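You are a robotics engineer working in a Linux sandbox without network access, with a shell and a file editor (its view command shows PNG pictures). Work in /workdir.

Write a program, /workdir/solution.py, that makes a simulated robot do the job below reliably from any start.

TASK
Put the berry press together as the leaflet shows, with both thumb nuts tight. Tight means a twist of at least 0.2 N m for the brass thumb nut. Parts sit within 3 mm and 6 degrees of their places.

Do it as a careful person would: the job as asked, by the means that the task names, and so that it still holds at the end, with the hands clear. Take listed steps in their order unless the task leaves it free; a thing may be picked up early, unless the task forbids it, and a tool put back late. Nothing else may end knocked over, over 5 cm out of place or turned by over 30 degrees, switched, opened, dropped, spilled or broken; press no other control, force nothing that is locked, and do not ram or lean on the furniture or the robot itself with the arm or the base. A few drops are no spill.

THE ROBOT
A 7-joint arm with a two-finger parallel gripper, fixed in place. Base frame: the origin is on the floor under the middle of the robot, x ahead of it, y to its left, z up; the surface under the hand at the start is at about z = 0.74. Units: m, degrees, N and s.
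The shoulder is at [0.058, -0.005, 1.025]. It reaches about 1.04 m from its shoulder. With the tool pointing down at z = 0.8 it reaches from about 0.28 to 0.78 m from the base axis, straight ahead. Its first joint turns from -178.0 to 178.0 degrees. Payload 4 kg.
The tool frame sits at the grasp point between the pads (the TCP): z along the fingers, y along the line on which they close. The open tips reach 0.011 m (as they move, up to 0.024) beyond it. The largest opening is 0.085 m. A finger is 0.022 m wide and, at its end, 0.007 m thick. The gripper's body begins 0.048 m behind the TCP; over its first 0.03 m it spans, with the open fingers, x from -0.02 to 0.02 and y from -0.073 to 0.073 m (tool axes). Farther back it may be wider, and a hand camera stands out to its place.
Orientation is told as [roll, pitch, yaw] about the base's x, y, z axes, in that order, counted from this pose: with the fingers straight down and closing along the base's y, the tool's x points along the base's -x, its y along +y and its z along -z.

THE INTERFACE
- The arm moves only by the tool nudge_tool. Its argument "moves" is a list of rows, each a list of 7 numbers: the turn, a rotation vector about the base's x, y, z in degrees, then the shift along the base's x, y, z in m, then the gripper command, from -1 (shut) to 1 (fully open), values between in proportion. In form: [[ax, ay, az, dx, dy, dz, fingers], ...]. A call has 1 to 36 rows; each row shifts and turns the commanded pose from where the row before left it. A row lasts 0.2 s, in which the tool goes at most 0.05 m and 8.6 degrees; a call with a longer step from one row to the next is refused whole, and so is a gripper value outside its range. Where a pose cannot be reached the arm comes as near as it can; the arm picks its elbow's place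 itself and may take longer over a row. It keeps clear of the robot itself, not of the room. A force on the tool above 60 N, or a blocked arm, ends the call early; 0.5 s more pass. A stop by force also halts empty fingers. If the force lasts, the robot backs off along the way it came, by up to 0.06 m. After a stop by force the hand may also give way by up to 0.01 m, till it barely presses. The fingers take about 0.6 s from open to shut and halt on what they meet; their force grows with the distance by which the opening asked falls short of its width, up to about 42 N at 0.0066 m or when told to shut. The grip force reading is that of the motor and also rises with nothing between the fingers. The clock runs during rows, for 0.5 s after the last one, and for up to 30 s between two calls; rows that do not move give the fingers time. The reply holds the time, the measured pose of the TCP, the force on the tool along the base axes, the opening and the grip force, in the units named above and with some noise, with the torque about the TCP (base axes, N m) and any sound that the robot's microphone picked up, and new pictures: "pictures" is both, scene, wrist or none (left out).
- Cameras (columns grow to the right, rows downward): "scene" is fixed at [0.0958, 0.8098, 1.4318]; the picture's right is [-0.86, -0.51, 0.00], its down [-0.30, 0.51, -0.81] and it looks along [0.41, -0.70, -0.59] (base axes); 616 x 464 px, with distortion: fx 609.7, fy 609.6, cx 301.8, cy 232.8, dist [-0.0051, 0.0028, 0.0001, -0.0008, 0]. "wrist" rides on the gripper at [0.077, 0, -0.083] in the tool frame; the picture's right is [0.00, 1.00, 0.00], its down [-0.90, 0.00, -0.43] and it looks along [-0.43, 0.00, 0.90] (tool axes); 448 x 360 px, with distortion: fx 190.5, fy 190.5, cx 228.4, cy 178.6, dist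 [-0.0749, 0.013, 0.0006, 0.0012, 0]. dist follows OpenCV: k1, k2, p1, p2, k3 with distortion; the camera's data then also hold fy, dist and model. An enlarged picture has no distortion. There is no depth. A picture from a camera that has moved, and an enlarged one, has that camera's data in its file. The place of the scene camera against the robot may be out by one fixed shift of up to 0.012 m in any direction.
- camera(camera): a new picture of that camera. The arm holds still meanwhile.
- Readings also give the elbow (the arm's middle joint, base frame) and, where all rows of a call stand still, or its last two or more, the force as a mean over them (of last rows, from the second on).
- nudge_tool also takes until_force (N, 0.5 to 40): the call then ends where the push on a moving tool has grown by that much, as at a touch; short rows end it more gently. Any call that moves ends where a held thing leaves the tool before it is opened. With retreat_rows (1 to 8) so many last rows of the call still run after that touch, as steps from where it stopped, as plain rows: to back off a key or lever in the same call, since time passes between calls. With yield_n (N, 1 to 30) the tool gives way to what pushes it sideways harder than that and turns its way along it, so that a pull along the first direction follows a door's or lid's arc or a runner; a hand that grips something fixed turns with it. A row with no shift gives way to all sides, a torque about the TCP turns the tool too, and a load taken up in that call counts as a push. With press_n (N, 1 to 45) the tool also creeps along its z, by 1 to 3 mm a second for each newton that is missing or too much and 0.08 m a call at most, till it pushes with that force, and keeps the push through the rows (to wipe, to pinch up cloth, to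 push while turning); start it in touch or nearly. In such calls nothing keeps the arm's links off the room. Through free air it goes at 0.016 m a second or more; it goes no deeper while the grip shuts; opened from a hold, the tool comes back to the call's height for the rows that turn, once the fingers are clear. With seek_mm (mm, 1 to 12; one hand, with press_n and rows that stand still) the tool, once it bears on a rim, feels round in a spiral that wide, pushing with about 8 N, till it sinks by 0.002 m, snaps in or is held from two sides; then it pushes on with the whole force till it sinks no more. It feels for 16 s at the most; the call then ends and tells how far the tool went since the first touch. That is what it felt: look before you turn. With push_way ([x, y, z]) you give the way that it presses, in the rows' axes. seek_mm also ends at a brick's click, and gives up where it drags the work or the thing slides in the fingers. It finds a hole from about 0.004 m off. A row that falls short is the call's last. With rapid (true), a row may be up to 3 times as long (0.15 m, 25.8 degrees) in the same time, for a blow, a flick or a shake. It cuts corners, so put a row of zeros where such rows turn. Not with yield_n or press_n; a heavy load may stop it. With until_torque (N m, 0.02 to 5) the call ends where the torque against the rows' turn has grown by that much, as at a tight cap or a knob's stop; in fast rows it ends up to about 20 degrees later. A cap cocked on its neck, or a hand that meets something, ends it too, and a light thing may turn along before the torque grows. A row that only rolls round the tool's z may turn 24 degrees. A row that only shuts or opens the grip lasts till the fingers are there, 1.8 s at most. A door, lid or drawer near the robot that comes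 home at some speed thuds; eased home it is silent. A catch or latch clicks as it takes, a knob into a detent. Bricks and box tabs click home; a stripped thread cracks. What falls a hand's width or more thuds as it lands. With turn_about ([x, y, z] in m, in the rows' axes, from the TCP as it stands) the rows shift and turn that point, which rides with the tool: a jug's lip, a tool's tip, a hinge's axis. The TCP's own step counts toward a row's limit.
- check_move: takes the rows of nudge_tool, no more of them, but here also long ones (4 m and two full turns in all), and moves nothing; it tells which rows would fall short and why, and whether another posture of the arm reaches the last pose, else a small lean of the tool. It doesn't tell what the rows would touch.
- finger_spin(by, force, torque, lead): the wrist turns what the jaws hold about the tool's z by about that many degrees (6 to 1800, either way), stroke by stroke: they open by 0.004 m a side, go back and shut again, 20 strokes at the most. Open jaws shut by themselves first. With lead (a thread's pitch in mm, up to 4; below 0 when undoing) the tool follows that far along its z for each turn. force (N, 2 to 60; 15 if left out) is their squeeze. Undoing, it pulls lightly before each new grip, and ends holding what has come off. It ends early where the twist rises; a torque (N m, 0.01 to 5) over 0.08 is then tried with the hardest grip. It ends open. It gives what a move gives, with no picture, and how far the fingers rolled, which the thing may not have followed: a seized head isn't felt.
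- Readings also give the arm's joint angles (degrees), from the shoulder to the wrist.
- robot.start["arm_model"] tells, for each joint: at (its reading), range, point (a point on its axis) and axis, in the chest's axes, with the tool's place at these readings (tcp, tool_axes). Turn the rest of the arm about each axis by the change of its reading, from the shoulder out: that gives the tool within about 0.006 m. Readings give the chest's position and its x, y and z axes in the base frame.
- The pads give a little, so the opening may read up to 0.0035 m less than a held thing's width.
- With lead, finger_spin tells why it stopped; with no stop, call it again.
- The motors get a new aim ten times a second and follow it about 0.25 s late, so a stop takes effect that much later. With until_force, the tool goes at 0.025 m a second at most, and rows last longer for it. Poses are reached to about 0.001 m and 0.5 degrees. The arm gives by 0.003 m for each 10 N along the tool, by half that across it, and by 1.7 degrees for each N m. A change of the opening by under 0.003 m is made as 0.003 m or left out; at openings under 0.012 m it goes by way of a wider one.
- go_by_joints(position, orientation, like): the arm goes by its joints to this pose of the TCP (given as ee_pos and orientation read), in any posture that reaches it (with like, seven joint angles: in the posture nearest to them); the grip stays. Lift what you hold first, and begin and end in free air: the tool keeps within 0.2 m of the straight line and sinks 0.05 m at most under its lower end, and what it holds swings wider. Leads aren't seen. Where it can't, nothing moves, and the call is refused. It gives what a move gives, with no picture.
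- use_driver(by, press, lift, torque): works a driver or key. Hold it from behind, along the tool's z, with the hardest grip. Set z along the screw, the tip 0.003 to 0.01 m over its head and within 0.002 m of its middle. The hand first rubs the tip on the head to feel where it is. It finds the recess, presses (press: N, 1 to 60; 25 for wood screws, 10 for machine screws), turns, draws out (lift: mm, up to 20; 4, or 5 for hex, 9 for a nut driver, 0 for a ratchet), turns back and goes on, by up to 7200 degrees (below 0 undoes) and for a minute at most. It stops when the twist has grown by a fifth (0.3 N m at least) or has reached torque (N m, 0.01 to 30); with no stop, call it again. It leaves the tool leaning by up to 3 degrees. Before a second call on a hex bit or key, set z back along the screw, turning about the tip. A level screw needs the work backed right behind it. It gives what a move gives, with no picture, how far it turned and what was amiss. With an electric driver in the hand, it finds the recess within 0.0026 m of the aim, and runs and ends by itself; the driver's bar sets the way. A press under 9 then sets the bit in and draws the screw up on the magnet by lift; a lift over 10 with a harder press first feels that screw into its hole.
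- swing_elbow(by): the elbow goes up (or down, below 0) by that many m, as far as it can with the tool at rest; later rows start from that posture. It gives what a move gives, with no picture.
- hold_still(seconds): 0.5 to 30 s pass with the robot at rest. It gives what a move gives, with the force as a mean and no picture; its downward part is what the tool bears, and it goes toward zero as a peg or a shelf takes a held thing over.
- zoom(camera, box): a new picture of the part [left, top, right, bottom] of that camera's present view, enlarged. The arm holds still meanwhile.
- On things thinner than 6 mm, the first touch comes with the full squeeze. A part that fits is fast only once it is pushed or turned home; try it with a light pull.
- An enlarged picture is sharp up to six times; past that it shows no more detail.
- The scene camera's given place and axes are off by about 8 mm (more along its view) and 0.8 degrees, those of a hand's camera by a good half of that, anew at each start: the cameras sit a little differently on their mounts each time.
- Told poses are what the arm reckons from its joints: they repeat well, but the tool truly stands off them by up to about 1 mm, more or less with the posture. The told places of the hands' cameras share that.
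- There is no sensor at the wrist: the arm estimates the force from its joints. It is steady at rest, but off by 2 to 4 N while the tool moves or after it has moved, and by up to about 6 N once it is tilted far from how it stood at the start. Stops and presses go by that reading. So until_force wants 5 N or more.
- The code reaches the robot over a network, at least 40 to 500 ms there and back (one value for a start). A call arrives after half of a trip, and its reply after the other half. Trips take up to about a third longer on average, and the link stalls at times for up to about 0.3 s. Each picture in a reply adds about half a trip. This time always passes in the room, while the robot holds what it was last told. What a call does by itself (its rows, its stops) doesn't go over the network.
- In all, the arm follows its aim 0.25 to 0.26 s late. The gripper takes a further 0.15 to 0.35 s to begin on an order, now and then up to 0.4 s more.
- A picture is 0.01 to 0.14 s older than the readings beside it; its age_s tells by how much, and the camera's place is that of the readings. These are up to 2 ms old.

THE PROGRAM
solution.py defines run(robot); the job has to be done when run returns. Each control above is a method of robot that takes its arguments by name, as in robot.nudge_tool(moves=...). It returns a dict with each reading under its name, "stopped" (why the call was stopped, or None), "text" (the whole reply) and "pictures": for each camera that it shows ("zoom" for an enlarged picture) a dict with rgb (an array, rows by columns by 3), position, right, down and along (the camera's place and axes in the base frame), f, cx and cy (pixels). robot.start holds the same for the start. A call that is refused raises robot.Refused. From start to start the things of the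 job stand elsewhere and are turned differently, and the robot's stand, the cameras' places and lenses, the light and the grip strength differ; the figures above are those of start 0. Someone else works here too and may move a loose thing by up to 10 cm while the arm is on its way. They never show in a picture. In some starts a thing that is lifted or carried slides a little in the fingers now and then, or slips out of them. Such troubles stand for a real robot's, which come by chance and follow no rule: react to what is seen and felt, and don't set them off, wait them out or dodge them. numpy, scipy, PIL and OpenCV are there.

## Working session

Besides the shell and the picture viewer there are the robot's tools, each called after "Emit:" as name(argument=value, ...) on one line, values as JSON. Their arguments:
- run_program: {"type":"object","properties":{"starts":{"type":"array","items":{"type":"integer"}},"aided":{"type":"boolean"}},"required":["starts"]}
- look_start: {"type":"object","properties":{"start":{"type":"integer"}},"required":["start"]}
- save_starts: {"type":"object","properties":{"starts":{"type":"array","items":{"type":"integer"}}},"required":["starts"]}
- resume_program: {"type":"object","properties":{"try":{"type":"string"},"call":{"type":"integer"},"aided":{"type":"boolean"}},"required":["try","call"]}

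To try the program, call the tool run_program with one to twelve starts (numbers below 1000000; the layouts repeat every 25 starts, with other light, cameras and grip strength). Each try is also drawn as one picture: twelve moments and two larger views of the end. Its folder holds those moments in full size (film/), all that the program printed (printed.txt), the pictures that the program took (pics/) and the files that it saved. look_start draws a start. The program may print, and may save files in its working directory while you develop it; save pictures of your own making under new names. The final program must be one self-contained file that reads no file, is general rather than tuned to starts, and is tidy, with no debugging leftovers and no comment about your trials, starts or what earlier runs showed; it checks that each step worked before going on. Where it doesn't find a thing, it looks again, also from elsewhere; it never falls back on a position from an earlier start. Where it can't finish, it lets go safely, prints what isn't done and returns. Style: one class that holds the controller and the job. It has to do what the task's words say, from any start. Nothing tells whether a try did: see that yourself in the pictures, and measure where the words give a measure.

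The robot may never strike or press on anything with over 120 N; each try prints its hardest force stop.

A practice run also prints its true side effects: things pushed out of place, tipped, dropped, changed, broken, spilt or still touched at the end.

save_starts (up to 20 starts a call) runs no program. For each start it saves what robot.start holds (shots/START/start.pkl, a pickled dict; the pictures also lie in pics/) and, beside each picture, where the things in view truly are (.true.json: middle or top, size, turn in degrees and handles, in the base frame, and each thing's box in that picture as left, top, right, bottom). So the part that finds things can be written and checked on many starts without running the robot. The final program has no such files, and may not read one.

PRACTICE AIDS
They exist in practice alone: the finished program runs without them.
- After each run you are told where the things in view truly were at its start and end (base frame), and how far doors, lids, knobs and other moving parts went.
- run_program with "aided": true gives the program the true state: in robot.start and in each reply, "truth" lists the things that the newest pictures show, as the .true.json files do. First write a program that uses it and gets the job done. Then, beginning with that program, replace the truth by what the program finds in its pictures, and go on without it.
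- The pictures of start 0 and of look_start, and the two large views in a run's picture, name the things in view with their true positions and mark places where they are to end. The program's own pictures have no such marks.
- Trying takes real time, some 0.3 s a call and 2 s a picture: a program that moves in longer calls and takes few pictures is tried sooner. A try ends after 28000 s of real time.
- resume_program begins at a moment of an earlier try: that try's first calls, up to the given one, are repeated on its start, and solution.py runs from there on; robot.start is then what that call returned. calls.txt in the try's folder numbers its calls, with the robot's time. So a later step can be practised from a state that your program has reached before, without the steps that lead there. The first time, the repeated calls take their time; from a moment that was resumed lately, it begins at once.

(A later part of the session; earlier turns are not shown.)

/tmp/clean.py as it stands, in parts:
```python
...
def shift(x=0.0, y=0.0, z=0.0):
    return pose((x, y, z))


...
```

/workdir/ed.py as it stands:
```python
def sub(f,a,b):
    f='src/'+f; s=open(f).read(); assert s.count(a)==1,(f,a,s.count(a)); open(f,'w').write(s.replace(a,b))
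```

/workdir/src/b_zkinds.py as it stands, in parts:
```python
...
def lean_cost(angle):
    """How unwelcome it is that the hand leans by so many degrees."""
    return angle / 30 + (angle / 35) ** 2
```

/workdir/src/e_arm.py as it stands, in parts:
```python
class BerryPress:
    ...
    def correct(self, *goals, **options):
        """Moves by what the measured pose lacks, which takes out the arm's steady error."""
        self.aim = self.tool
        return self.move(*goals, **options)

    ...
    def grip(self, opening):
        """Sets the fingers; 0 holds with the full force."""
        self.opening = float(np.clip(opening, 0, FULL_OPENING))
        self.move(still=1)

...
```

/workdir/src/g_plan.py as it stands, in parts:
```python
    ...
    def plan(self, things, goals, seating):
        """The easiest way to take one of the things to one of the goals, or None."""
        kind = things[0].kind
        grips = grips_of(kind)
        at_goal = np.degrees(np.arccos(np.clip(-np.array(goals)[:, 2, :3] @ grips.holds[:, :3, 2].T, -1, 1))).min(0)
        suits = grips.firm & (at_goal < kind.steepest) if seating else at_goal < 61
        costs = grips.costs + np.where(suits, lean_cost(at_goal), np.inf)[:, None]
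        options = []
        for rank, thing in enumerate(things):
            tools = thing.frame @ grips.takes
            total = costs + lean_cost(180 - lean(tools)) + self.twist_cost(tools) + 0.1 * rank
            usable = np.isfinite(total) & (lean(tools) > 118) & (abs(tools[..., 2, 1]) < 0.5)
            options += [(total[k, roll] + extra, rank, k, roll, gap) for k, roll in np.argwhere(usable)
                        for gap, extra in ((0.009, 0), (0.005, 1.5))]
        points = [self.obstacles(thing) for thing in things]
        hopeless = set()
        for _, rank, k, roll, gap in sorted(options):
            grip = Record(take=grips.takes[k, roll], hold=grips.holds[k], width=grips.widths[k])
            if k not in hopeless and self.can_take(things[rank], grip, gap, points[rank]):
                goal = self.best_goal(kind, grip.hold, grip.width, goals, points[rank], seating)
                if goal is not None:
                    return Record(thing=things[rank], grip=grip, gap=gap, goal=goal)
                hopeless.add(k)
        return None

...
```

```bash
cd /workdir && cat src/h_job.py
```

```text
    # ------------------------------------------------------------ handling

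    def take(self, plan):
        """Grips the thing of a plan. Returns False if a close look calls for a new plan."""
        thing, grip = plan.thing, plan.grip
        back = self.standoff(thing.body, grip.hold)
        self.opening = grip.width + 2 * plan.gap
        self.fly(thing.frame @ grip.take @ back)
        self.check_table(thing)
        view = self.look(apply(thing.frame, thing.body.corners))
        others = [other for other in self.things if other is not thing]
        askew = float(abs(wrap(lean(thing.frame), 90)) > 3 or lowest(thing.body, thing.frame) > self.table + 3 * MM)
        seen = max((refit([view], alike, others, 0.3 * askew) for alike in lookalikes(thing)),
                   key=lambda found: found.score)
        if seen.score < 0.45:
            seen = polish([view], thing, others, askew)
        if seen.score < 0.4:
            raise RuntimeError(f"the {thing.kind.name} is no longer where it was")
        distance, angle = apart(thing.frame @ grip.take, seen.frame @ grip.take)
        thing.frame = seen.frame
        if distance > 0.005 or angle > 10:
            return False
        goal = thing.frame @ grip.take
        self.correct(goal @ shift(z=0.65 * back[2, 3]), goal, speed=0.1, until_force=14)
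        if apart(self.tool, goal)[0] > 0.004:
            raise RuntimeError(f"the fingers met something on the way to the {thing.kind.name}")
        x, _, z = apply(inverse(self.tool), goal[:3, 3])
        self.grip(0)
        if abs(self.width - grip.width) > 0.004:
            self.grip(grip.width + 2 * plan.gap)
            raise RuntimeError(f"the fingers did not close squarely on the {thing.kind.name}")
        self.things = others
        frames = [shift(x, 0, z) @ inverse(between(grip.hold, grip.take, part)) for part in (0, 0.5, 1)]
        self.load = Record(kind=thing.kind, body=thing.body, width=self.width, frame=frames[0],
                           unsquared=frames[1:] if apart(grip.hold, grip.take)[1] > 1 else [])
        return True

    def holding_at(self, frame, height=0.0):
        """The tool pose that holds the load so high over this frame."""
        return self.drawn_in(shift(z=height) @ frame @ inverse(self.load.frame))

    def let_go(self):
        """Opens and backs off. Returns the thing where it was left."""
        load, self.load = self.load, None
        thing = make_thing(load.kind, self.tool @ load.frame)
        self.grip(max(self.opening, load.width + 2 * RELEASE_GAP))
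        self.move(self.drawn_in(self.aim @ self.standoff(load.body, inverse(load.frame))), speed=0.08, still=1)
        self.things.append(thing)
        return thing

    def set_down(self, goal):
        """Stands the load on the table."""
        self.fly(self.holding_at(goal, 0.02))
        self.sight_load(self.look(apply(self.tool @ self.load.frame, self.load.body.corners)))
        self.correct(self.holding_at(goal, 0.008), speed=0.06)
        self.correct(self.holding_at(goal, -1.5 * MM), speed=0.012, until_force=10)
        thing = self.let_go()
        thing.frame = goal
        seen = refit([self.look(apply(goal, thing.body.corners))], thing, self.things)
        if seen.score < 0.4:
            raise RuntimeError(f"the {thing.kind.name} did not stay where it was set down")
        thing.frame = seen.frame

    def rearrange(self, things):
        """Sets one of the things down where it is easy to take, upright if that can be done in one go."""
        for upright in (True, False):
            for thing in things:
                places = self.free_places(thing, upright)
                plan = places and self.plan([thing], places, False)
                if plan:
                    if self.take(plan):
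                        self.places_used.append(plan.goal)
                        self.set_down(plan.goal)
                    return
        raise RuntimeError(f"no way was found to take the {things[0].kind.name}")

    def put_aside(self):
        """Gets the load out of the hand, on a free place if it can."""
        load = self.load
        thing = make_thing(load.kind, self.tool @ load.frame)
        self.find_press([read_colours(self.look())], np.r_[self.press.frame[:2, 3], self.table])
        for upright in (True, False):
            places = self.free_places(thing, upright)
            goal = self.best_goal(load.kind, inverse(load.frame), load.width, places, self.obstacles(),
                                  False, -2 * MM) if places else None
            if goal is not None:
                self.fly(self.holding_at(goal, 0.02))
                break
        drop = lowest(load.body, self.tool @ load.frame) - self.table + 0.003
        self.correct(shift(z=-drop) @ self.tool, speed=0.02, until_force=10)
        self.let_go()

    # ------------------------------------------------------------ fitting the parts

    def sight_seat(self, seat):
        """Measures the load and the press in one picture."""
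        held = make_thing(self.load.kind, self.tool @ self.load.frame)
        goal = self.press.frame @ seat
        view = self.look(np.concatenate([apply(held.frame, held.body.corners), apply(goal, held.body.corners),
                                         goal[:3, 3] + circle(50, 8, 0)]))
        self.sight_load(view)
        held.frame = self.tool @ self.load.frame
        self.sight_press(view, [held] + [thing for thing in self.things if thing is not self.press])

    def insert(self, seat):
        """Lowers the load into a seat, given in the pan's frame, until it bears there."""
        kind = self.load.kind

        def over(height):
            return self.holding_at(self.press.frame @ seat, height)

        def short():
            placed = inverse(self.press.frame @ seat) @ self.tool @ self.load.frame
            return (apply(placed, kind.body.middle) - kind.body.middle)[2]

        self.fly(over(kind.clear))
        self.sight_seat(seat)
        if not self.can_leave(kind, inverse(self.load.frame), self.load.width, self.press.frame @ seat,
                              self.obstacles(), True, -MM) or 180 - lean(over(0)) > 1.35 * kind.steepest:
            raise RuntimeError(f"the {kind.name} has shifted in the fingers")
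        self.correct(*[over(height) for height in np.linspace(kind.clear - 0.004, kind.mouth + 0.011, 4)],
                     speed=0.1, still=1, **({"until_force": 15} if kind is STAVE else {}))
        for _ in range(3):
            self.sight_seat(seat)
            for height in (0.007, 0.004):
                self.correct(over(kind.mouth + height), speed=0.02)
            self.correct(over(kind.mouth - 0.004), speed=0.012, until_force=kind.push)
            if short() < kind.mouth - 0.002 and kind is not NUT:
                self.move(over(0.004), speed=0.025, until_force=kind.push)
                self.move(over(-0.003), speed=0.012, until_force=kind.push)
            if short() < (kind.mouth + 0.002 if kind is NUT else 0.006):
                return
            self.correct(over(kind.mouth + 0.011), speed=0.05, still=1)
        raise RuntimeError(f"the {kind.name} does not go home")

    def spin(self, by, torque):
        """Turns the nut between the fingers, which end open. Returns whether it bore the torque."""
        self.note(self.robot.finger_spin(by=by, force=15, torque=torque, lead=NUT_LEAD))
        self.aim, self.opening = self.tool, self.width
        return "torque asked" in (self.reply["stopped"] or "")

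    def tighten(self, nut):
        """Screws a nut that sits on its stud down until it is tight."""
        def around(height):
            azimuth, radius, foot = self.polar(nut.frame @ pose(axes=TOOL_DOWN))[:3]
            return self.drawn_in(self.from_polar(azimuth, radius, foot + tip_length(0.027) + 0.003 + height))

        self.opening = 0.042
        self.fly(around(0.045))
        self.sight_seated(nut)
        self.correct(around(0.017), around(0), speed=0.1, until_force=14)
        if apart(self.tool, around(0))[0] > 0.004:
            raise RuntimeError("the fingers met something on the way to the nut")
        if not any(self.spin(720, TIGHT) for _ in range(5)):
            raise RuntimeError("the nut did not come tight")
        self.spin(120, 2 * TIGHT)  # a last firm twist, as far as the pads hold
        self.move(*[self.drawn_in(shift(z=height) @ self.aim) for height in (0.017, 0.05)], speed=0.08, still=1)

    def sight_seated(self, thing):
        """Measures the press and a thing that was left on it in one picture."""
        view = self.look(np.r_[apply(thing.frame, thing.body.corners), thing.frame[:3, 3] + circle(50, 8, 0)])
        self.sight_press(view, [other for other in self.things if other is not self.press])
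        seen = max((refit([view], thing, self.things, 1.0, scale) for scale in (0.4, 1)), key=lambda seen: seen.score)
        if seen.score < 0.42:
            raise RuntimeError(f"the {thing.kind.name} cannot be made out on the press")
        thing.frame = seen.frame

    def sits_in(self, seat, thing, height=0.0):
        """Whether the thing is in the seat, or no more than this height straight above it."""
        x, y, z = apply(inverse(self.press.frame @ seat.frame) @ thing.frame, thing.body.middle) - thing.body.middle
        return np.hypot(x, y) < 0.003 and -0.003 < z < height + 0.0035 and lean(thing.frame) < 5 + height / 0.003

    def finish(self, seat, thing):
        """Tightens a nut, then looks whether the thing is in its seat and if so counts it as part of the press."""
        if thing.kind is NUT:
            self.tighten(thing)
        thing.frame = self.press.frame @ seat.frame
        self.sight_seated(thing)
        if not self.sits_in(seat, thing):
            raise RuntimeError(f"the {thing.kind.name} does not sit in its place")
        seat.filled, self.places_used = True, []
        self.things = [other for other in self.things if other is not thing]
        parts = [moved(part, seat.frame) for part in thing.body.parts]
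        if thing.kind is HOOP or thing.kind is PLUNGER:  # they have play, so their edges do not tell where the pan is
            parts = [Record(**{**vars(part), "edges": part.edges[:0]}) for part in parts]
        self.press.body = shape(self.press.body.parts + parts)

    def draw_pan_near(self):
        """Slides the pan by its near rod if the far one is out of an upright hand's reach. Returns whether."""
        def excess(frame):
            return max(self.overreach(pose(apply(frame, [x, 0, 0.206]), TOOL_DOWN)) for x in (-ROD, ROD))

        frame = self.press.frame
        if excess(frame) < 0:
            return False
        side = 180 * (frame[:3, 0] @ (frame[:3, 3] - self.shoulder) > 0)
        options = []
        for angle in (0, -20, 20, -40, 40):
            way = (frame @ turn(z=side + angle))[:3, 0]
            enough = [far for far in np.arange(0.006, 0.1, 0.002) if excess(shift(*way * far) @ frame) < -0.004]
            if enough:
                far = enough[0]
                passed = [shift(*way * part * far) @ frame for part in (0.5, 1)]
                blocking = [thing for thing in self.things if thing is not self.press and any(
                    clearance(self.press.body, at, surface(thing.body, thing.frame)) < 0.008 for at in passed)]
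                if all(thing.kind.sites for thing in blocking):
                    options.append((far + 0.03 * len(blocking) + abs(angle) / 2000, way * (far + 0.007), blocking))
        if not options:
            raise RuntimeError("there is no room to draw the pan nearer")
        _, pull, blocking = min(options, key=lambda option: option[0])
        if blocking:
            self.rearrange(blocking)
            return True
        rod = min((turn(z=side) @ shift(ROD, 0, 0.14) @ turn(z=across) @ pose(axes=TOOL_DOWN) for across in (-90, 90)),
                  key=lambda hold: self.twist_cost(frame @ hold))
        self.opening = 0.032
        self.fly(self.drawn_in(shift(z=0.075) @ frame @ rod))
        self.check_table(self.press)
        self.sight_press(self.look(), [])
        goal = self.press.frame @ rod
        if self.correct(shift(z=0.06) @ goal, goal, speed=0.1, until_force=14):
            raise RuntimeError("the fingers met something on the way to the rod")
        self.grip(0)
        if abs(self.width - 0.014) < 0.003:
            self.move(shift(*pull) @ self.aim, speed=0.03, still=1)
            self.move(self.tool, speed=0.03)
            self.press.frame = shift(*(self.tool - goal)[:2, 3]) @ self.press.frame
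        self.grip(0.032)
        self.move(self.drawn_in(shift(z=0.075) @ self.aim), speed=0.1, still=1)
        self.press.frame = levelled(polish(self.view_press(), self.press, self.things).frame, self.table)
        return True

    def next_seat(self):
        """The leaflet's order; of the pockets those by the rods come first, then the far ones."""
        def rank(seat):
            by_rod = abs(seat.frame[1, 3]) < MM
            distance = np.linalg.norm((self.press.frame @ seat.frame)[:3, 3] - self.shoulder)
            return [kind is seat.kind for kind in PARTS].index(True), not by_rod, -distance

        return min((seat for seat in self.seats if not seat.filled), key=rank)

    def step(self):
        """Does the next thing that brings the press nearer to being whole."""
        if self.draw_pan_near():
            return
        seat = self.next_seat()
        kind, place = seat.kind, self.press.frame @ seat.frame
        things = sorted((thing for thing in self.things if thing.kind is kind),
                        key=lambda thing: apart(thing.frame, place)[0])
        if not things:
            raise RuntimeError(f"no {kind.name} was found")
        for other, thing in itertools.product(self.seats, things):
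            if other.kind is kind and not other.filled and self.sits_in(other, thing, 0.012 * (kind is NUT)):
                self.view_press()
                self.finish(other, thing)
                return
        plan = self.plan(things, [place @ turn(z=angle) for angle in range(0, 360, kind.period)], True)
        if plan is None:
            self.rearrange(things)
            return
        turned = inverse(self.press.frame) @ plan.goal
        if self.take(plan):
            self.insert(turned)
            if kind is NUT:
                self.spin(240, TIGHT)
            self.finish(seat, self.let_go())

    def clear_off(self):
        """Empties the hand and raises it over everything."""
        if self.load:
            self.put_aside()
        if self.width < 0.002 or self.opening == 0:
            self.grip(self.width + 2 * RELEASE_GAP)
        back = self.drawn_in(self.tool @ shift(z=-0.04))
        self.correct(back, self.drawn_in(shift(z=max(self.table + 0.31 - back[2, 3], 0)) @ back), speed=0.1)

    def assemble(self):
        """Works through the seats; after a setback it clears off and looks at everything again."""
        known, setbacks = False, []
        for _ in range(MOST_STEPS):
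            filled = sum(seat.filled for seat in self.seats)
            if filled == len(self.seats) or setbacks.count(filled) >= MOST_SETBACKS:
                break
            try:
                if not known:
                    if setbacks:
                        self.clear_off()
                    self.survey((0, 7, -7)[len(setbacks) % 3])
                    known = True
                self.step()
            except Exception as trouble:
                print(f"Setback: {trouble}.")
                known = False
                setbacks.append(filled)
        try:
            self.clear_off()
        except Exception as trouble:
            print(f"The hand could not clear off: {trouble}.")
        left = [seat.kind.name for seat in self.seats if not seat.filled]
        print(f"Not fitted: {', '.join(left)}." if left else "The press is together and both nuts are tight.")


def run(robot):
    BerryPress(robot).assemble()
```

```bash
cd /workdir && sed -n 1,70p src/c_vision.py && cat src/e_arm.py && cat src/f_survey.py && cat sim.py
```

```text
# ---------------------------------------------------------------- pictures

def make_view(picture):
    """A picture with its camera; told is the camera's pose as reported, frame as corrected."""
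    u, _, vt = np.linalg.svd(np.array([picture["right"], picture["down"], picture["along"]]).T)
    told = pose(picture["position"], u @ vt)
    return Record(told=told, frame=told, rgb=np.asarray(picture["rgb"]), slopes=None, tool=None,
                  opening=None, focal=np.array([picture["f"], picture.get("fy", picture["f"])]),
                  centre=np.array([picture["cx"], picture["cy"]]),
                  dist=np.array(picture.get("dist", [0.0] * 5), float))


def distort(view, xy):
    k1, k2, p1, p2, k3 = view.dist
    x, y = xy[..., 0], xy[..., 1]
    r2 = np.minimum(x * x + y * y, 4.0)
    gain = 1 + r2 * (k1 + r2 * (k2 + r2 * k3))
    return np.stack([x * gain + 2 * p1 * x * y + p2 * (r2 + 2 * x * x),
                     y * gain + 2 * p2 * x * y + p1 * (r2 + 2 * y * y)], -1)


def project(view, points, frame=None):
    """The points' pixels; frame stands in for the camera's pose."""
    local = apply(inverse(view.frame if frame is None else frame), points)
    xy = local[..., :2] / np.maximum(local[..., 2:], 1e-4)
    return (distort(view, xy) if view.dist.any() else xy) * view.focal + view.centre


def unproject(view, pixels, height):
    """Where the rays of these pixels meet a level plane."""
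    seen = (np.asarray(pixels, float) - view.centre) / view.focal
    xy = seen.copy()
    for _ in range(8):
        xy += seen - distort(view, xy)
    rays = np.concatenate([xy, np.ones_like(xy[..., :1])], -1) @ view.frame[:3, :3].T
    return view.frame[:3, 3] + rays * (height - view.frame[2, 3]) / np.minimum(rays[..., 2:], -1e-6)


def within(view, pixels, border=2.0):
    """Which pixels lie inside the picture."""
    rows, columns = view.rgb.shape[:2]
    return ((pixels[..., 0] > border) & (pixels[..., 0] < columns - 1 - border)
            & (pixels[..., 1] > border) & (pixels[..., 1] < rows - 1 - border))


def sample(image, pixels, outside=0):
    """Bilinear values of an image at an array of pixels of any shape."""
    flat = np.clip(pixels.reshape(-1, 2), -9, 9999).astype(np.float32)
    padded = np.resize(flat, (len(flat) // 512 + 1, 512, 2))
    values = cv2.remap(image, padded, None, cv2.INTER_LINEAR, borderValue=[outside] * 4)
    return values.reshape(-1, *image.shape[2:])[:len(flat)].reshape(pixels.shape[:-1] + image.shape[2:])


def edge_strength(view, pixels, normals):
    """Relative contrast across a line through each pixel, less that along it."""
    if view.slopes is None:
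        image = cv2.GaussianBlur(view.rgb.astype(np.float32), (0, 0), 0.7)
        level = cv2.GaussianBlur(image.mean(2), (0, 0), 6)[..., None] + 40
        view.slopes = [cv2.Scharr(image, -1, dx, 1 - dx) / 32 / level for dx in (1, 0)]
    gx, gy = (sample(slope, pixels) for slope in view.slopes)
    nx, ny = normals[..., :1], normals[..., 1:]
    return np.linalg.norm(gx * nx + gy * ny, axis=-1) - 0.7 * np.linalg.norm(gx * ny - gy * nx, axis=-1)


def outline(view, body, frame, others=(), spacing=4.0):
    """Points along those edges of the body that the view shows, with their normals in the picture."""
    eye = view.frame[:3, 3]
    start, end, left, right = np.moveaxis(body.edges, 1, 0)
    sight = apply(inverse(frame), eye) - (start + end) / 2
    a, b = (unit(sight) * left).sum(1), (unit(sight) * right).sum(1)
class BerryPress:
    """Drives the arm and puts the press together. A step that goes wrong raises RuntimeError."""

    def __init__(self, robot):
        self.robot = robot
        model = robot.start["arm_model"]
        points = np.array(model["point"])
        self.shoulder = np.array(robot.start["chest position"]) + [*points[0, :2], points[1, 2]]
        self.links = np.linalg.norm(np.diff([points[1], points[3], points[5], model["tcp"]], axis=0), axis=1)
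        self.note(robot.start)
        self.aim = self.tool
        self.opening = FULL_OPENING
        self.wrist_camera = make_view(robot.start["pictures"]["wrist"])
        scene = make_view(robot.start["pictures"]["scene"])
        self.azimuth = heading(unproject(scene, scene.centre, TABLE_HEIGHT) - self.shoulder)
        self.lens_error = None
        self.table = TABLE_HEIGHT
        self.table_top = None
        self.press = None
        self.things = []
        self.load = None
        self.places_used = []
        self.seats = [Record(kind=kind, frame=frame, filled=False) for kind in PARTS for frame in kind.seats]

    # ------------------------------------------------------------ the arm

    def note(self, reply):
        """Keeps the readings of a reply."""
        self.reply = reply
        self.tool = pose(reply["ee_pos"], Rotation.from_euler(
            "xyz", reply["orientation"], degrees=True).as_matrix() @ TOOL_DOWN)
        self.width = reply["grip_width"]
        return reply

    def wrist(self, tool):
        """The wrist's centre as seen from the shoulder."""
        return tool[:3, 3] - self.links[2] * tool[:3, 2] - self.shoulder

    def overreach(self, tool):
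        """By how much a pose lies too far from the shoulder."""
        return np.linalg.norm(self.wrist(tool)) - (self.links[0] + self.links[1] - REACH_RESERVE)

    def posture(self, tool):
        """The joint angles for a tool pose with the elbow up."""
        wrist, (upper, fore, _) = self.wrist(tool), self.links
        span = np.linalg.norm(wrist)
        bend = np.arccos(np.clip((span ** 2 - upper ** 2 - fore ** 2) / (2 * upper * fore), -1, 1))
        slope = np.arccos(wrist[2] / span) - np.arctan2(fore * np.sin(bend), upper + fore * np.cos(bend))
        swing = np.arctan2(wrist[1], wrist[0])
        axes = (rot([0, 0, swing]) @ rot([0, slope + bend, 0])).T @ tool[:3, :3]
        return np.degrees([swing, slope, 0, bend, -np.arctan2(axes[1, 2], axes[0, 2]),
                           np.arccos(np.clip(axes[2, 2], -1, 1)), np.arctan2(axes[2, 1], axes[2, 0])])

    def reachable(self, tool):
        """Whether the arm can take a pose with some room left in each joint."""
        if self.overreach(tool) > 1e-6:
            return False
        joints = self.posture(tool)
        return joints[3] < 138 and abs(joints[4]) < 100 and 12 < joints[5] < 112 and abs(joints[6]) < 162

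    def drawn_in(self, tool):
        """The pose, brought towards the robot as far as it lies out of reach."""
        wrist = self.wrist(tool)
        limit = self.links[0] + self.links[1] - REACH_RESERVE
        excess = np.hypot(*wrist[:2]) - np.sqrt(max(limit ** 2 - wrist[2] ** 2, 0))
        return shift(*(-max(excess, 0) * unit(wrist[:2]))) @ tool

    def polar(self, tool):
        """A pose as azimuth, radius, height, the hand's twist and its lean to the left and inwards."""
        offset = tool[:3, 3] - self.shoulder
        axes = turn(z=-heading(offset))[:3, :3] @ tool[:3, :3]
        tilt = unit(np.cross(-UP, axes[:, 2])) * (180 - lean(tool))
        last_joint = self.posture(tool)[6]
        twist = last_joint + wrap(heading(turn(*-tilt)[:3, :3] @ axes[:, 0]) - last_joint)
        return np.array([heading(offset), np.hypot(*offset[:2]), tool[2, 3], twist, *tilt[:2]])

    def from_polar(self, azimuth, radius, height, twist=0.0, leftward=0.0, inward=0.0):
        """The pose for these; with no twist the camera is on the far side of the hand."""
        return (shift(*self.shoulder[:2], height) @ turn(z=azimuth) @ shift(radius)
                @ turn(leftward, inward) @ turn(z=180 + twist) @ pose(axes=TOOL_DOWN))

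    def move(self, *goals, speed=0.2, still=0, **options):
        """Straight lines through the goals. Returns whether an until_ option or the arm's reach ended it early."""
        fingers = 2 * self.opening / FULL_OPENING - 1
        rows = []
        for goal in goals:
            distance, angle = apart(self.aim, goal)
            count = int(max(1, np.ceil(distance / (0.2 * speed)), np.ceil(angle / 8.4)))
            step = np.r_[np.degrees(rotvec(goal[:3, :3] @ self.aim[:3, :3].T)), goal[:3, 3] - self.aim[:3, 3]]
            rows += [[*(step / count).tolist(), fingers]] * count
            self.aim = goal
        rows += [[0.0] * 6 + [fingers]] * still
        for first in range(0, len(rows), 36):
            reply = self.note(self.robot.nudge_tool(moves=rows[first:first + 36], **options))
            ended = bool(reply["stopped"]) or "out of reach" in reply["text"]
            if ended:
                self.aim = self.tool
            if self.load and self.width < self.load.width / 2:
                name, self.load = self.load.kind.name, None
                raise RuntimeError(f"the {name} slipped out of the fingers")
            if reply["stopped"] and not options:
                raise RuntimeError(f"the arm was stopped: {reply['stopped']}")
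            if ended:
                return True
        return False

    def correct(self, *goals, **options):
        """Moves by what the measured pose lacks, which takes out the arm's steady error."""
        self.aim = self.tool
        return self.move(*goals, **options)

    def jump(self, goal):
        """Goes by the joints, ending with the elbow up."""
        angles = Rotation.from_matrix(goal[:3, :3] @ TOOL_DOWN).as_euler("xyz", degrees=True)
        self.note(self.robot.go_by_joints(position=goal[:3, 3].tolist(), orientation=angles.tolist(),
                                          like=self.posture(goal).tolist()))
        self.aim = self.tool if self.reply["stopped"] else goal

    def grip(self, opening):
        """Sets the fingers; 0 holds with the full force."""
        self.opening = float(np.clip(opening, 0, FULL_OPENING))
        self.move(still=1)

    def fly(self, goal):
        """Goes to the goal, with the wrist less bent on the way if the arm falls short."""
        for most_bend in (110, 103, 96):
            self.move(*self.route(goal, most_bend), speed=0.16 if self.load else 0.24, still=1)
            distance, angle = apart(self.tool, goal)
            if distance < 0.01 and angle < 5:
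                return
        raise RuntimeError("the arm does not get where it should")

    def route(self, goal, most_bend):
        """A way round the base: for a load as low as is safe, for an empty hand over everything."""
        points = self.obstacles()
        start, end = self.polar(self.aim), self.polar(goal)
        last_joint = self.reply["joint angles"][6]
        start[3] = last_joint + wrap(start[3] - last_joint)
        distance = apart(self.aim, goal)[0]
        stride, margin = (0.027, 0.015) if self.load else (0.042, 0.022)
        floor = min(start[2], end[2]) if self.load or distance < 0.05 else self.table + 0.22
        bodies = [(hand(self.width), np.eye(4)), (hand(self.opening), np.eye(4))]
        if self.load:
            bodies[1] = (self.load.body, self.load.frame)

        def at(way, height):
            for part in np.arange(1, 0, -0.06):
                tool = self.drawn_in(self.from_polar(*way[:2], height, way[3], *part * way[4:]))
                if self.posture(tool)[5] < most_bend:
                    break
            return tool

        def free(tool):
            return all(lowest(body, tool @ frame) > self.table + 0.012
                       and clearance(body, tool @ frame, points) > margin for body, frame in bodies)

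        turning = max(abs(end[0] - start[0] + end[3] - start[3]), np.hypot(*(end - start)[4:]))
        ways = np.linspace(start, end, int(max(distance / stride, turning / 7.5)) + 2)
        heights = np.array([next((height for height in np.arange(floor, floor + 0.4, 0.012) if free(at(way, height))),
                                 self.table + 0.42) for way in ways])
        heights[[0, -1]] = np.maximum(heights[[0, -1]], [start[2], end[2]])
        heights = np.minimum(np.maximum.accumulate(heights), np.maximum.accumulate(heights[::-1])[::-1])
        path = []
        for k in range(len(ways) - 1):
            height = heights[k:k + 2].max()
            if not path or abs(path[-1][2, 3] - height) > MM:
                corner = at(ways[k], height)
                path += [corner] * (1 + (abs((path or [self.aim])[-1][2, 3] - height) > 0.02))
            path.append(at(ways[k + 1], height))
        return [*path, path[-1], goal]

    # ------------------------------------------------------------ the camera

    def corrected(self, frame):
        """A told pose of the wrist camera with its mounting error taken out."""
        return frame if self.lens_error is None else nudged(frame, self.lens_error)

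    def look(self, points=None):
        """A picture of the wrist camera, enlarged to the points if there are any."""
        if points is None:
            picture = self.robot.camera(camera="wrist")["pictures"]["wrist"]
        else:
            size = np.array(self.wrist_camera.rgb.shape[1::-1])
            pixels = np.clip(project(self.wrist_camera, points, self.corrected(self.tool @ LENS)), 0, size)
            half = size / 2 * np.clip(((np.ptp(pixels, axis=0) + 20) / size).max(), 1 / 5, 1)
            middle = np.clip((pixels.min(0) + pixels.max(0)) / 2, half, size - half)
            box = np.round(np.r_[middle - half, middle + half]).astype(int).tolist()
            picture = self.robot.zoom(camera="wrist", box=box)["pictures"]["zoom"]
        view = make_view(picture)
        view.tool, view.opening, view.frame = self.tool, round(self.width / MM), self.corrected(view.told)
        return view

    def overview(self, azimuths):
        """Pictures from an outer and an inner arc high over the table."""
        views = []
        for radius, height, inward, order in ((0.69, 0.40, -8, 1), (0.41, 0.36, -30, -1)):
            for azimuth in azimuths[::order]:
                goal = self.from_polar(azimuth, radius, self.table + height, inward=inward) @ shift(*-LENS[:3, 3])
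                if views:
                    self.move(goal, speed=0.24, still=1)
                else:
                    self.jump(goal)
                views.append(read_colours(self.look()))
        return views

    def calibrate_camera(self, views):
        """Learns how the wrist camera sits on its mount from pictures of the pan from many sides."""
        centre = self.press.frame[:3, 3]
        azimuth = heading(centre - self.shoulder)
        self.move(self.from_polar(azimuth, 0.45, self.table + 0.31, -100))
        close = []
        for twist, leftward, inward, offset in (
                (-140, 0, 0, (20, 50, 210)), (-60, 25, -5, (90, -40, 230)), (0, 0, -25, (-10, 0, 230)),
                (60, -25, -5, (90, 50, 230)), (140, 0, 0, (50, -50, 210))):
            axes = self.from_polar(azimuth, 0, 0, twist, leftward, inward)[:3, :3]
            self.move(self.drawn_in(pose(centre + 0.038 * UP - axes @ offset * MM, axes)), still=1)
            close.append(self.look(centre + circle(72, 8, 38)))
        found = calibrate(close + views, self.press.body, self.press.frame)
        if found.count < 8 or np.abs(found.wobble).max() > 1.5 * MM:
            raise RuntimeError("the pictures of the pan do not agree")
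        self.lens_error, self.press.frame, self.table = found.lens_error, found.frame, found.frame[2, 3]
        for view in views:
            view.frame = self.corrected(view.told)

    # ------------------------------------------------------------ where things are

    def survey(self, offset):
        """Finds everything anew, looking again from other places while something is missing."""
        self.opening = FULL_OPENING
        views = []
        for azimuths in (np.arange(-42, 43, 21), np.arange(-72, 73, 24), np.arange(-60, 61, 24)):
            views += self.overview(self.azimuth + offset + azimuths)
            centre = self.from_polar(self.azimuth, 0.55, self.table)[:3, 3]
            if not self.find_press(views, centre):
                continue
            if self.lens_error is None:
                self.calibrate_camera(views)
            if self.find_things([read_colours(view) for view in views], np.r_[centre[:2], self.table]):
                break
        if self.lens_error is None:
            raise RuntimeError("the pan was not found")
        if self.table_top is None:
            corners = np.concatenate([apply(thing.frame, thing.body.corners) for thing in self.things])
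            self.table_top = cv2.convexHull(corners[:, :2].astype(np.float32))

    def find_press(self, views, centre):
        """Finds the pan with whatever has been fitted to it."""
        before = self.press or make_thing(PAN, shift(*centre))
        frames = candidates(views, PAN, PAN.stances, centre)[:3] + [before.frame]
        frames = [frame if frame[:3, 0] @ before.frame[:3, 0] > 0 else frame @ turn(z=180) for frame in frames]
        best = max((polish(views, Record(kind=PAN, body=before.body, frame=frame), []) for frame in frames),
                   key=lambda found: found.score)
        if best.score < 0.3:
            return False
        self.things = [best] + [thing for thing in self.things if thing is not self.press]
        self.press = best
        return True

    def find_things(self, views, centre):
        """Finds all that is not yet fitted. Returns whether nothing is missing."""
        def missing(kind):
            return sum(other is kind for other in wanted) - sum(thing.kind is kind for thing in self.things)

        account_for(views, make_thing(PAN, self.press.frame))
        for seat in self.seats:
            if seat.filled:
                account_for(views, make_thing(seat.kind, self.press.frame @ seat.frame))
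        self.things = [self.press]
        wanted = [LEAFLET, STAND] + [seat.kind for seat in self.seats if not seat.filled]
        for awkward in (False, False, True):
            if awkward and missing(wanted[2]):
                self.things += self.search_seats(wanted[2])[:missing(wanted[2])]
            for kind in (LEAFLET, STAND, PLUNGER, CROSSBAR, HOOP, STAVE, NUT):
                if missing(kind) and (kind.sites or not awkward):
                    self.things += find(views, kind, missing(kind), self.things, centre, awkward)
        return len(self.things) == len(wanted) + 1

    def view_press(self):
        """Close pictures of the press from two sides."""
        azimuth, radius = self.polar(self.press.frame @ pose(axes=TOOL_DOWN))[:2]
        views = []
        for twist in (-60, 60):
            self.fly(self.drawn_in(self.from_polar(azimuth, radius, self.table + 0.3, twist) @ shift(-0.03)))
            views.append(self.look(apply(self.press.frame, self.press.body.corners)))
        return views

    def search_seats(self, kind):
        """Things of a kind that sit in or on their seats without having been counted as fitted."""
        views = self.view_press()
        found = []
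        for seat in self.seats:
            if seat.kind is kind and not seat.filled:
                frames = [self.press.frame @ seat.frame @ shift(z=part * kind.mouth) for part in (0, 0.5, 1)]
                found.append(max((refit(views, make_thing(kind, frame), self.things, 1.0, scale)
                                  for frame in frames for scale in (0.5, 1.5)), key=lambda seen: seen.score))
        return [seen for seen in sorted(found, key=lambda seen: -seen.score)
                if seen.score > 0.48 and not overlaps(seen, self.things[1:])]

    def check_table(self, apart_from):
        """Makes sure that the things in view are still where they were seen."""
        view = self.look()
        for thing in self.things:
            if thing is not apart_from:
                seen = refit([view], thing, self.things, scale=0.6)
                if seen.shown > 45 and seen.score < 0.22:
                    raise RuntimeError(f"the {thing.kind.name} is no longer where it was")

    def sight_press(self, view, others):
        """Updates the press's place from a picture."""
        steady, pushed = (fit([view], self.press.body, levelled(self.press.frame, self.table),
                              spread(1.5, 1.5, 0.6, 0.05, 0.05, 0.7) * [scale, scale, 1, 1, 1, scale], others)
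                          for scale in (1, 3))
        found = pushed if pushed.score > steady.score + 0.03 else steady
        if found.score < 0.39:
            raise RuntimeError("the pan is no longer where it was")
        self.press.frame = levelled(found.frame, found.frame[2, 3])

    def sight_load(self, view):
        """Updates how the load sits between the pads from a picture."""
        load = self.load
        guesses = [(load.frame, spread(2, 0.4, 1.5, 0.6, 2.5, 0.6)), (load.frame, spread(6, 0.4, 4.5, 0.6, 7.5, 0.6))]
        guesses += [(frame, spread(2, 1, 3, 2.5, 2.5, 1)) for frame in load.unsquared]
        steady, *others = (fit([view], load.body, view.tool @ frame, doubt, self.things, view.tool @ shift(z=0.012))
                           for frame, doubt in guesses)
        found = max([steady] + [other for other in others if other.score > steady.score + 0.01],
                    key=lambda result: result.score)
        if found.score < 0.4:
            raise RuntimeError(f"the {load.kind.name} cannot be made out in the fingers")
        load.frame, load.unsquared = inverse(view.tool) @ found.frame, []

    def obstacles(self, apart_from=None):
        """Points all over the things on the table."""
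        return np.concatenate([np.zeros((0, 3))] + [surface(thing.body, thing.frame)
                                                    for thing in self.things if thing is not apart_from])
# offline dry run of the planner on surveyed layouts
from dbg import *
KINDS={k.name:k for k in (PAN,LEAFLET,STAND)+PARTS}
class Fake:
    Refused=KeyError
    def __init__(s,n): s.start=pickle.load(open(f'shots/{n}/start.pkl','rb'))
class Dry(BerryPress):
    def move(self,*goals,**o):
        for g in goals:
            self.aim=self.tool=g; j=self.posture(g); self.reply=dict(self.reply); self.reply['joint angles']=j
            if self.overreach(g)>0.001 or j[3]>143 or abs(j[6])>172 or j[5]>118 or j[5]<5: self.log.append(f'!reach{j.round().astype(int).tolist()}')
        return False
    def take(self,p):
        t=p.thing.frame@p.grip.take; self.opening=self.width=p.grip.width+2*p.gap
        self.fly(t@self.standoff(p.thing.body,p.grip.hold)); self.move(t)
        self.log.append(f'{p.thing.kind.name[:2]}:w{p.grip.width*1000:.0f}t{180-lean(t):.0f}'+(f'r{np.degrees(np.arcsin(t[2,1])):.0f}' if abs(t[2,1])>.05 else '')+f'z{p.grip.hold[2,3]*1000:.0f}'+('g5' if p.gap<.006 else ''))
        self.things=[o for o in self.things if o is not p.thing]; self.width=p.grip.width; self.opening=0
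        self.load=Record(kind=p.thing.kind,body=p.thing.body,width=self.width,frame=inverse(p.grip.hold),unsquared=[]); return True
    def grip(self,o): self.opening=o; self.width=max(o,0.014)
    def set_down(self,g):
        self.fly(self.holding_at(g,0.02)); self.move(self.holding_at(g)); self.log.append(f'>park{lean(g):.0f}/t{180-lean(self.tool):.0f}'); self.let_go()
    def insert(self,seat):
        self.fly(self.holding_at(self.press.frame@seat,self.load.kind.clear)); self.move(self.holding_at(self.press.frame@seat))
    def spin(self,*a): return True
    def sight_seated(self,t): pass
    def correct(self,*g,**o): return self.move(*g)
    def finish(self,seat,thing):
        if thing.kind is NUT: self.tighten(thing)
        seat.filled=True; self.places_used=[]; self.things=[o for o in self.things if o is not thing]
        self.press.body=shape(self.press.body.parts+[moved(p,seat.frame) for p in thing.body.parts])
    def check_table(self,a): self.log.append('drag')
    def look(self,p=None): return None
    def sight_press(self,*a): pass
    def view_press(self): return []
def dry(s,edit=None):
    j=Dry(Fake(s)); j.log=[]; j.things=[make_thing(KINDS[n],f) for n,f in pickle.load(open(f'v/things{s}.pkl','rb'))]; j.press=j.things[0]
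    j.table_top=cv2.convexHull(np.concatenate([apply(t.frame,t.body.corners) for t in j.things])[:,:2].astype(np.float32))
    if edit: edit(j)
    t0=time.time()
    try:
        for i in range(25 if edit is None else 8):
            if all(x.filled for x in j.seats): break
            j.step()
    except RuntimeError as e: j.log.append('FAIL '+str(e))
    print(s,f'{time.time()-t0:.0f}s',*[x for i,x in enumerate(j.log) if not(x[0]=='!' and j.log[i-1][0]=='!')])
BerryPress.step.__globals__['polish']=lambda v,t,o: t
if __name__=='__main__':
    for s in map(int,sys.argv[1:]): dry(s)
```

```bash
cd /workdir && cp -r src src_v028 && python - <<'E'
from ed import sub
sub('c_vision.py','''    xy = local[..., :2] / np.maximum(local[..., 2:], 1e-4)
''','''    depth = np.maximum(local[..., 2], 0.02 * np.hypot(local[..., 0], local[..., 1]) + 1e-6)
    xy = local[..., :2] / depth[..., None]
''')
sub('e_arm.py','''        self.places_used = []
''','''        self.places_used, self.grips_tried = [], []
''')
sub('h_job.py','''        seat.filled, self.places_used = True, []
''','''        seat.filled, self.places_used, self.grips_tried = True, [], []
''')
sub('h_job.py','''        goal = thing.frame @ grip.take
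        self.correct(goal @ shift(z=0.65''','''        self.grips_tried.append(grip.take)
        goal = thing.frame @ grip.take
        self.correct(goal @ shift(z=0.65''')
sub('g_plan.py','''        costs = grips.costs + np.where(suits, lean_cost(at_goal), np.inf)[:, None]
''','''        failures = sum((abs(grips.takes - tried) < [0.3, 0.3, 0.3, 0.012]).all((-2, -1)) for tried in self.grips_tried)
        costs = grips.costs + np.where(suits, lean_cost(at_goal), np.inf)[:, None] + 2 * np.maximum(failures - 1, 0)
''')
E
sed -n 1,130p src/b_zkinds.py; cat dbg.py | head -20
```

```text
# ---------------------------------------------------------------- how each thing looks, is held and is fitted

def lattice(xs, ys, zs):
    """All points with these coordinates, which are given in mm."""
    return np.array(list(itertools.product(xs, ys, zs))) * MM


def circle(radius, count, height):
    """Points on a level circle that is given in mm."""
    return np.c_[ring(radius, count), np.full(count, height)] * MM


def on_leaflet(*spots):
    """Points of the leaflet's face, given in mm from the middle of its lower edge."""
    return apply(LEAFLET_FACE, np.c_[spots, np.zeros(len(spots))] * MM)


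def site(at, across, width, sideways, heights, cost=0.0):
    """A place to grip: its point, the closing line's angle from y, the width there and the face touched."""
    frame = shift(*np.array(at) * MM) @ turn(z=across) @ pose(axes=TOOL_DOWN)
    face = lattice(np.arange(-sideways, sideways + 1, 2), [0], at[2] - np.arange(heights[0], heights[1] + 1, 2))
    return Record(frame=frame, width=width * MM, face=face, cost=cost)


def make_kind(name, body, period, materials, probes, lying=(), leaning=(), raised=(), flips=(), sites=(), **fitting):
    """A kind of thing.

    period: the turn about z after which it looks the same. probes: (material, weight, points in or
    around it). lying, leaning: its other attitudes, on a level top and against something. raised:
    heights on the stand. fitting: its seats in the pan's frame, how far above one it first touches
    (mouth) and is clear of everything (clear), the push for it and the steepest hand for it.
    """
    def resting(attitudes, heights):
        return [shift(*-apply(at, body.middle)[:2], height * MM - lowest(body, at)) @ at
                for at in attitudes for height in heights]

    level = [np.eye(4), *lying]
    stances = [np.eye(4)] + resting(level, (0, *raised))[1:]
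    return Record(name=name, body=body, period=period, materials=materials, probes=probes, stances=stances,
                  awkward=resting(level + list(leaning), (0, 13, 26, 38)), flips=flips, sites=sites, grips=None,
                  **fitting)


PAN = make_kind(
    "pan", pan_shape(), 180, ["paint", "brass", "steel"],
    [("paint", 0.5, circle(72, 12, 25)), ("paint", 0.2, lattice((-98, 98), (-9, 9), [14])),
     ("paint", -0.3, circle(100, 10, 12))])
LEAFLET = make_kind(
    "leaflet", leaflet_shape(), 360, ["paint", "brass", "steel", "wood", "oak"],
    [("paint", 0.45, on_leaflet((20, 42), (50, 25), (72, 34), (121, 70), (177, 73), (52, 103), (-150, 87))),
     ("any", 0.3, on_leaflet((-200, 4), (-150, 25), (-50, 25), (50, 60), (150, 50), (150, 85), (200, 4))),
     ("any", -0.25, np.r_[lattice((-200, -100, 0, 100, 200), [-12], [0]), lattice((-222, 222), (0, 15), [0])])])
STAND = make_kind(
    "stand", stand_shape(), 180, ["wood", "steel", "brass"],
    [("wood", 0.6, lattice((-95, -50, 0, 50, 95), (-37, 0, 37), [14])),
     ("wood", -0.4, np.r_[lattice((-85, -30, 30, 85), (-54, 54), [12]), lattice((-114, 114), (-30, 0, 30), [12])])])
STAVE = make_kind(
    "stave", stave_shape(), 180, ["oak", "brass", "steel"],
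    [("oak", 0.6, lattice((-11, 11), [0], (14, 32, 52, 72, 88))),
     ("oak", -0.4, np.r_[lattice((-24, 24), [0], (25, 75)), lattice((-9, 9), (-14, 14), (25, 75)),
                         lattice([0], [0], (-8, 108))])],
    lying=[turn(x=90), turn(y=90)], raised=(12, 24.5), flips=[turn(y=180)],
    leaning=[turn(**{axis: angle}) for axis in "xy" for angle in (15, 30, 45, 60, 75)],
    sites=[site((0, 0, z), across, width, sideways, (3, 81), cost + abs(z - 72) / 60)
           for z in (72, 56, 40) for across, width, sideways, cost in ((0, 14, 16, 0), (90, 34, 6, 0.2))],
    seats=[turn(z=angle) @ shift(0.053, 0, 0.014) @ turn(z=90) for angle in range(0, 360, 45)],
    mouth=0.024, clear=0.112, push=14, steepest=31)
HOOP = make_kind(
    "hoop", hoop_shape(), 180, ["steel", "brass"],
    [("steel", 0.4, circle(59, 16, 7)), ("any", 0.2, lattice([0], (-76, -68, 68, 76), [8])),
     ("any", -0.2, circle(42, 8, 6)), ("any", -0.2, circle(74, 8, 6))],
    leaning=[turn(z=-angle) @ turn(x=slope) @ turn(z=angle) for slope in (10, 20, 32) for angle in range(0, 180, 45)],
    sites=[site((0, y, 8), 90, 12, 6, (2, 14), abs(y) / 20 - 3.7) for y in (-78, -75, 75, 78)]
    + [site((*ring(58.7, 8, 0)[k], 8), 45 * k + 90, 2.4, 16, (0, 16), 4) for k in (0, 1, 3, 4, 5, 7)],
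    seats=[shift(z=0.096)], mouth=0.018, clear=0.045, push=14, steepest=31)
PLUNGER = make_kind(
    "plunger", plunger_shape(), 15, ["wood", "oak", "steel", "brass"],
    [("wood", 0.35, circle(35, 10, 8)), ("wood", 0.2, lattice([0], [0], (35, 55, 75))),
     ("wood", -0.3, circle(52, 10, 6)), ("wood", -0.15, circle(22, 6, 70))],
    lying=[turn(x=110)], leaning=[turn(x=angle) for angle in (12, 25, 40, 90)],
    sites=[site((0, 0, z), across, 22.6, 0, (20, 100), (88 - z) / 30)
           for z in (88, 60) for across in range(0, 180, 30)],
    seats=[shift(z=0.038)], mouth=0.076, clear=0.1, push=12, steepest=31)
CROSSBAR = make_kind(
    "crossbar", crossbar_shape(), 180, ["paint", "steel", "brass"],
    [("paint", 0.6, lattice((-98, -78, -58, -25, 25, 58, 78, 98), (-6, 6), [8])),
     ("paint", -0.4, np.r_[lattice((-90, -30, 30, 90), (-22, 22), [6]), lattice((-115, 115), [0], [6])])],
    lying=[turn(x=90)], leaning=[turn(y=slope) @ turn(x=roll) for slope in (-20, -10, 10, 20) for roll in (0, 90)],
    sites=[site((x, 0, 8), 0, 25, 20, (0, 14), abs(x) / 25) for x in (-55, 0, 55)]
    + [site((0, 0, 17), 0, 25, 4, (0, 22), 1), site((0, 0, 33), 90, 12, 0, (23, 43), 5)],
    seats=[shift(z=0.146)], mouth=0.023, clear=0.045, push=14, steepest=31)
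NUT = make_kind(
    "nut", nut_shape(), 15, ["brass", "oak", "steel"],
    [("brass", 0.6, circle(9, 6, 10)), ("any", -0.4, circle(21, 8, 6))],
    lying=[turn(x=90)], leaning=[turn(x=angle) for angle in (25, 55)], raised=(12,), flips=[turn(x=180)],
    sites=[site((0, 0, 9), across, 27, 0, (4, 14)) for across in range(0, 180, 30)],
    seats=[shift(x, 0, 0.16) for x in (-ROD, ROD)], mouth=0.01, clear=0.035, push=10, steepest=3)
PARTS = (STAVE, HOOP, PLUNGER, CROSSBAR, NUT)


def grips_of(kind):
    """Ways to hold a thing: the tool in its frame once it holds it (holds) and as it closes (takes).

    The two differ where the hand leans across its closing line and the pads square the thing up.
    """
    if kind.grips is None:
        rolls = np.array([turn(x=roll) for roll in ROLLS])
        takes, widths, sizes, costs = [], [], [], []
        for place, pitch, side in itertools.product(kind.sites, range(-180, 180, 15), (0, 180)):
            attitude = turn(y=pitch) @ turn(z=side)
            x, _, z = apply(inverse(attitude), place.face).T
            for slide, depth in itertools.product((0, -7 * MM, 7 * MM) if pitch % 90 else (0,),
                                                  np.array([16, 10, 5.5, 2, -2, -5]) * MM):
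                touched = place.face[(abs(x - slide) < 0.0111) & (z < depth) & (z > depth - 0.038)]
                size = np.sqrt(touched.var(0).sum()) if len(touched) > 2 else 0
                if size > 1.5 * MM:
                    takes.append(place.frame @ attitude @ rolls @ shift(slide, 0, depth - tip_length(place.width)))
                    widths.append(place.width)
                    sizes.append(size)
                    unseen = apply(inverse(takes[-1][0]), kind.body.middle)[0] < -0.045
                    costs.append(place.cost + 6 * MM / size + abs(slide) / 0.02 + 1.2 * unseen)
        kind.grips = Record(takes=np.array(takes), holds=np.array(takes)[:, 0], widths=widths,
                            firm=np.array(sizes) > 3 * MM,
                            costs=np.array(costs)[:, None] + np.abs(ROLLS) / 2)
    return kind.grips


def lean_cost(angle):
    """How unwelcome it is that the hand leans by so many degrees."""
    return angle / 30 + (angle / 35) ** 2
import pickle,sys,glob,time
open('/tmp/all.py','w').write(''.join(open(f).read()+'\n' for f in sorted(glob.glob('/workdir/src/*.py')))); exec(compile(open('/tmp/all.py').read(),'/tmp/all.py','exec'))
from mont import mont
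def draw(view,items,k=2,crop=False,colour=(255,255,0),im=None):
    im=cv2.resize(view.rgb[...,::-1],None,fx=k,fy=k,interpolation=cv2.INTER_CUBIC).copy() if im is None else im; allp=[]
    for i,(b,f) in enumerate(items):
        l=outline(view,b,f,[o for j,o in enumerate(items) if j!=i],spacing=5/k)
        for p in l.pixels: cv2.circle(im,tuple(int(round(v*16)) for v in (p+.5)*k-.5),10,colour,-1,cv2.LINE_AA,4)
        allp+=list(l.pixels)
    if crop and allp:
        a=np.maximum(np.min(allp,0)*k-20,0).astype(int);b=(np.max(allp,0)*k+20).astype(int); im=im[a[1]:b[1],a[0]:b[0]]
    return im
def shapefit(views,build,par,frame,free=None,reaches=(12,6,3,2,2),posefree=(0,1,5),vs=0.0003):
    names=[k for k in par if free is None or k in free]; n=len(names); m=len(posefree)
    x=np.r_[[par[k] for k in names],np.zeros(m+3*len(views))]; x0=x.copy()
    def un(x):
        b=build(Record(**{**par,**dict(zip(names,x))})); s=np.zeros(6); s[list(posefree)]=x[n:n+m]*np.array([MM]*3+[0.01]*3)[list(posefree)]
        return b,[shift(*(t*MM))@nudged(frame,s) for t in x[n+m:].reshape(-1,3)],nudged(frame,s)
    for reach in reaches:
        b,F,_=un(x); lines=[find_edges(outline(v,b,f,spacing=3),reach) for v,f in zip(views,F)]
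```

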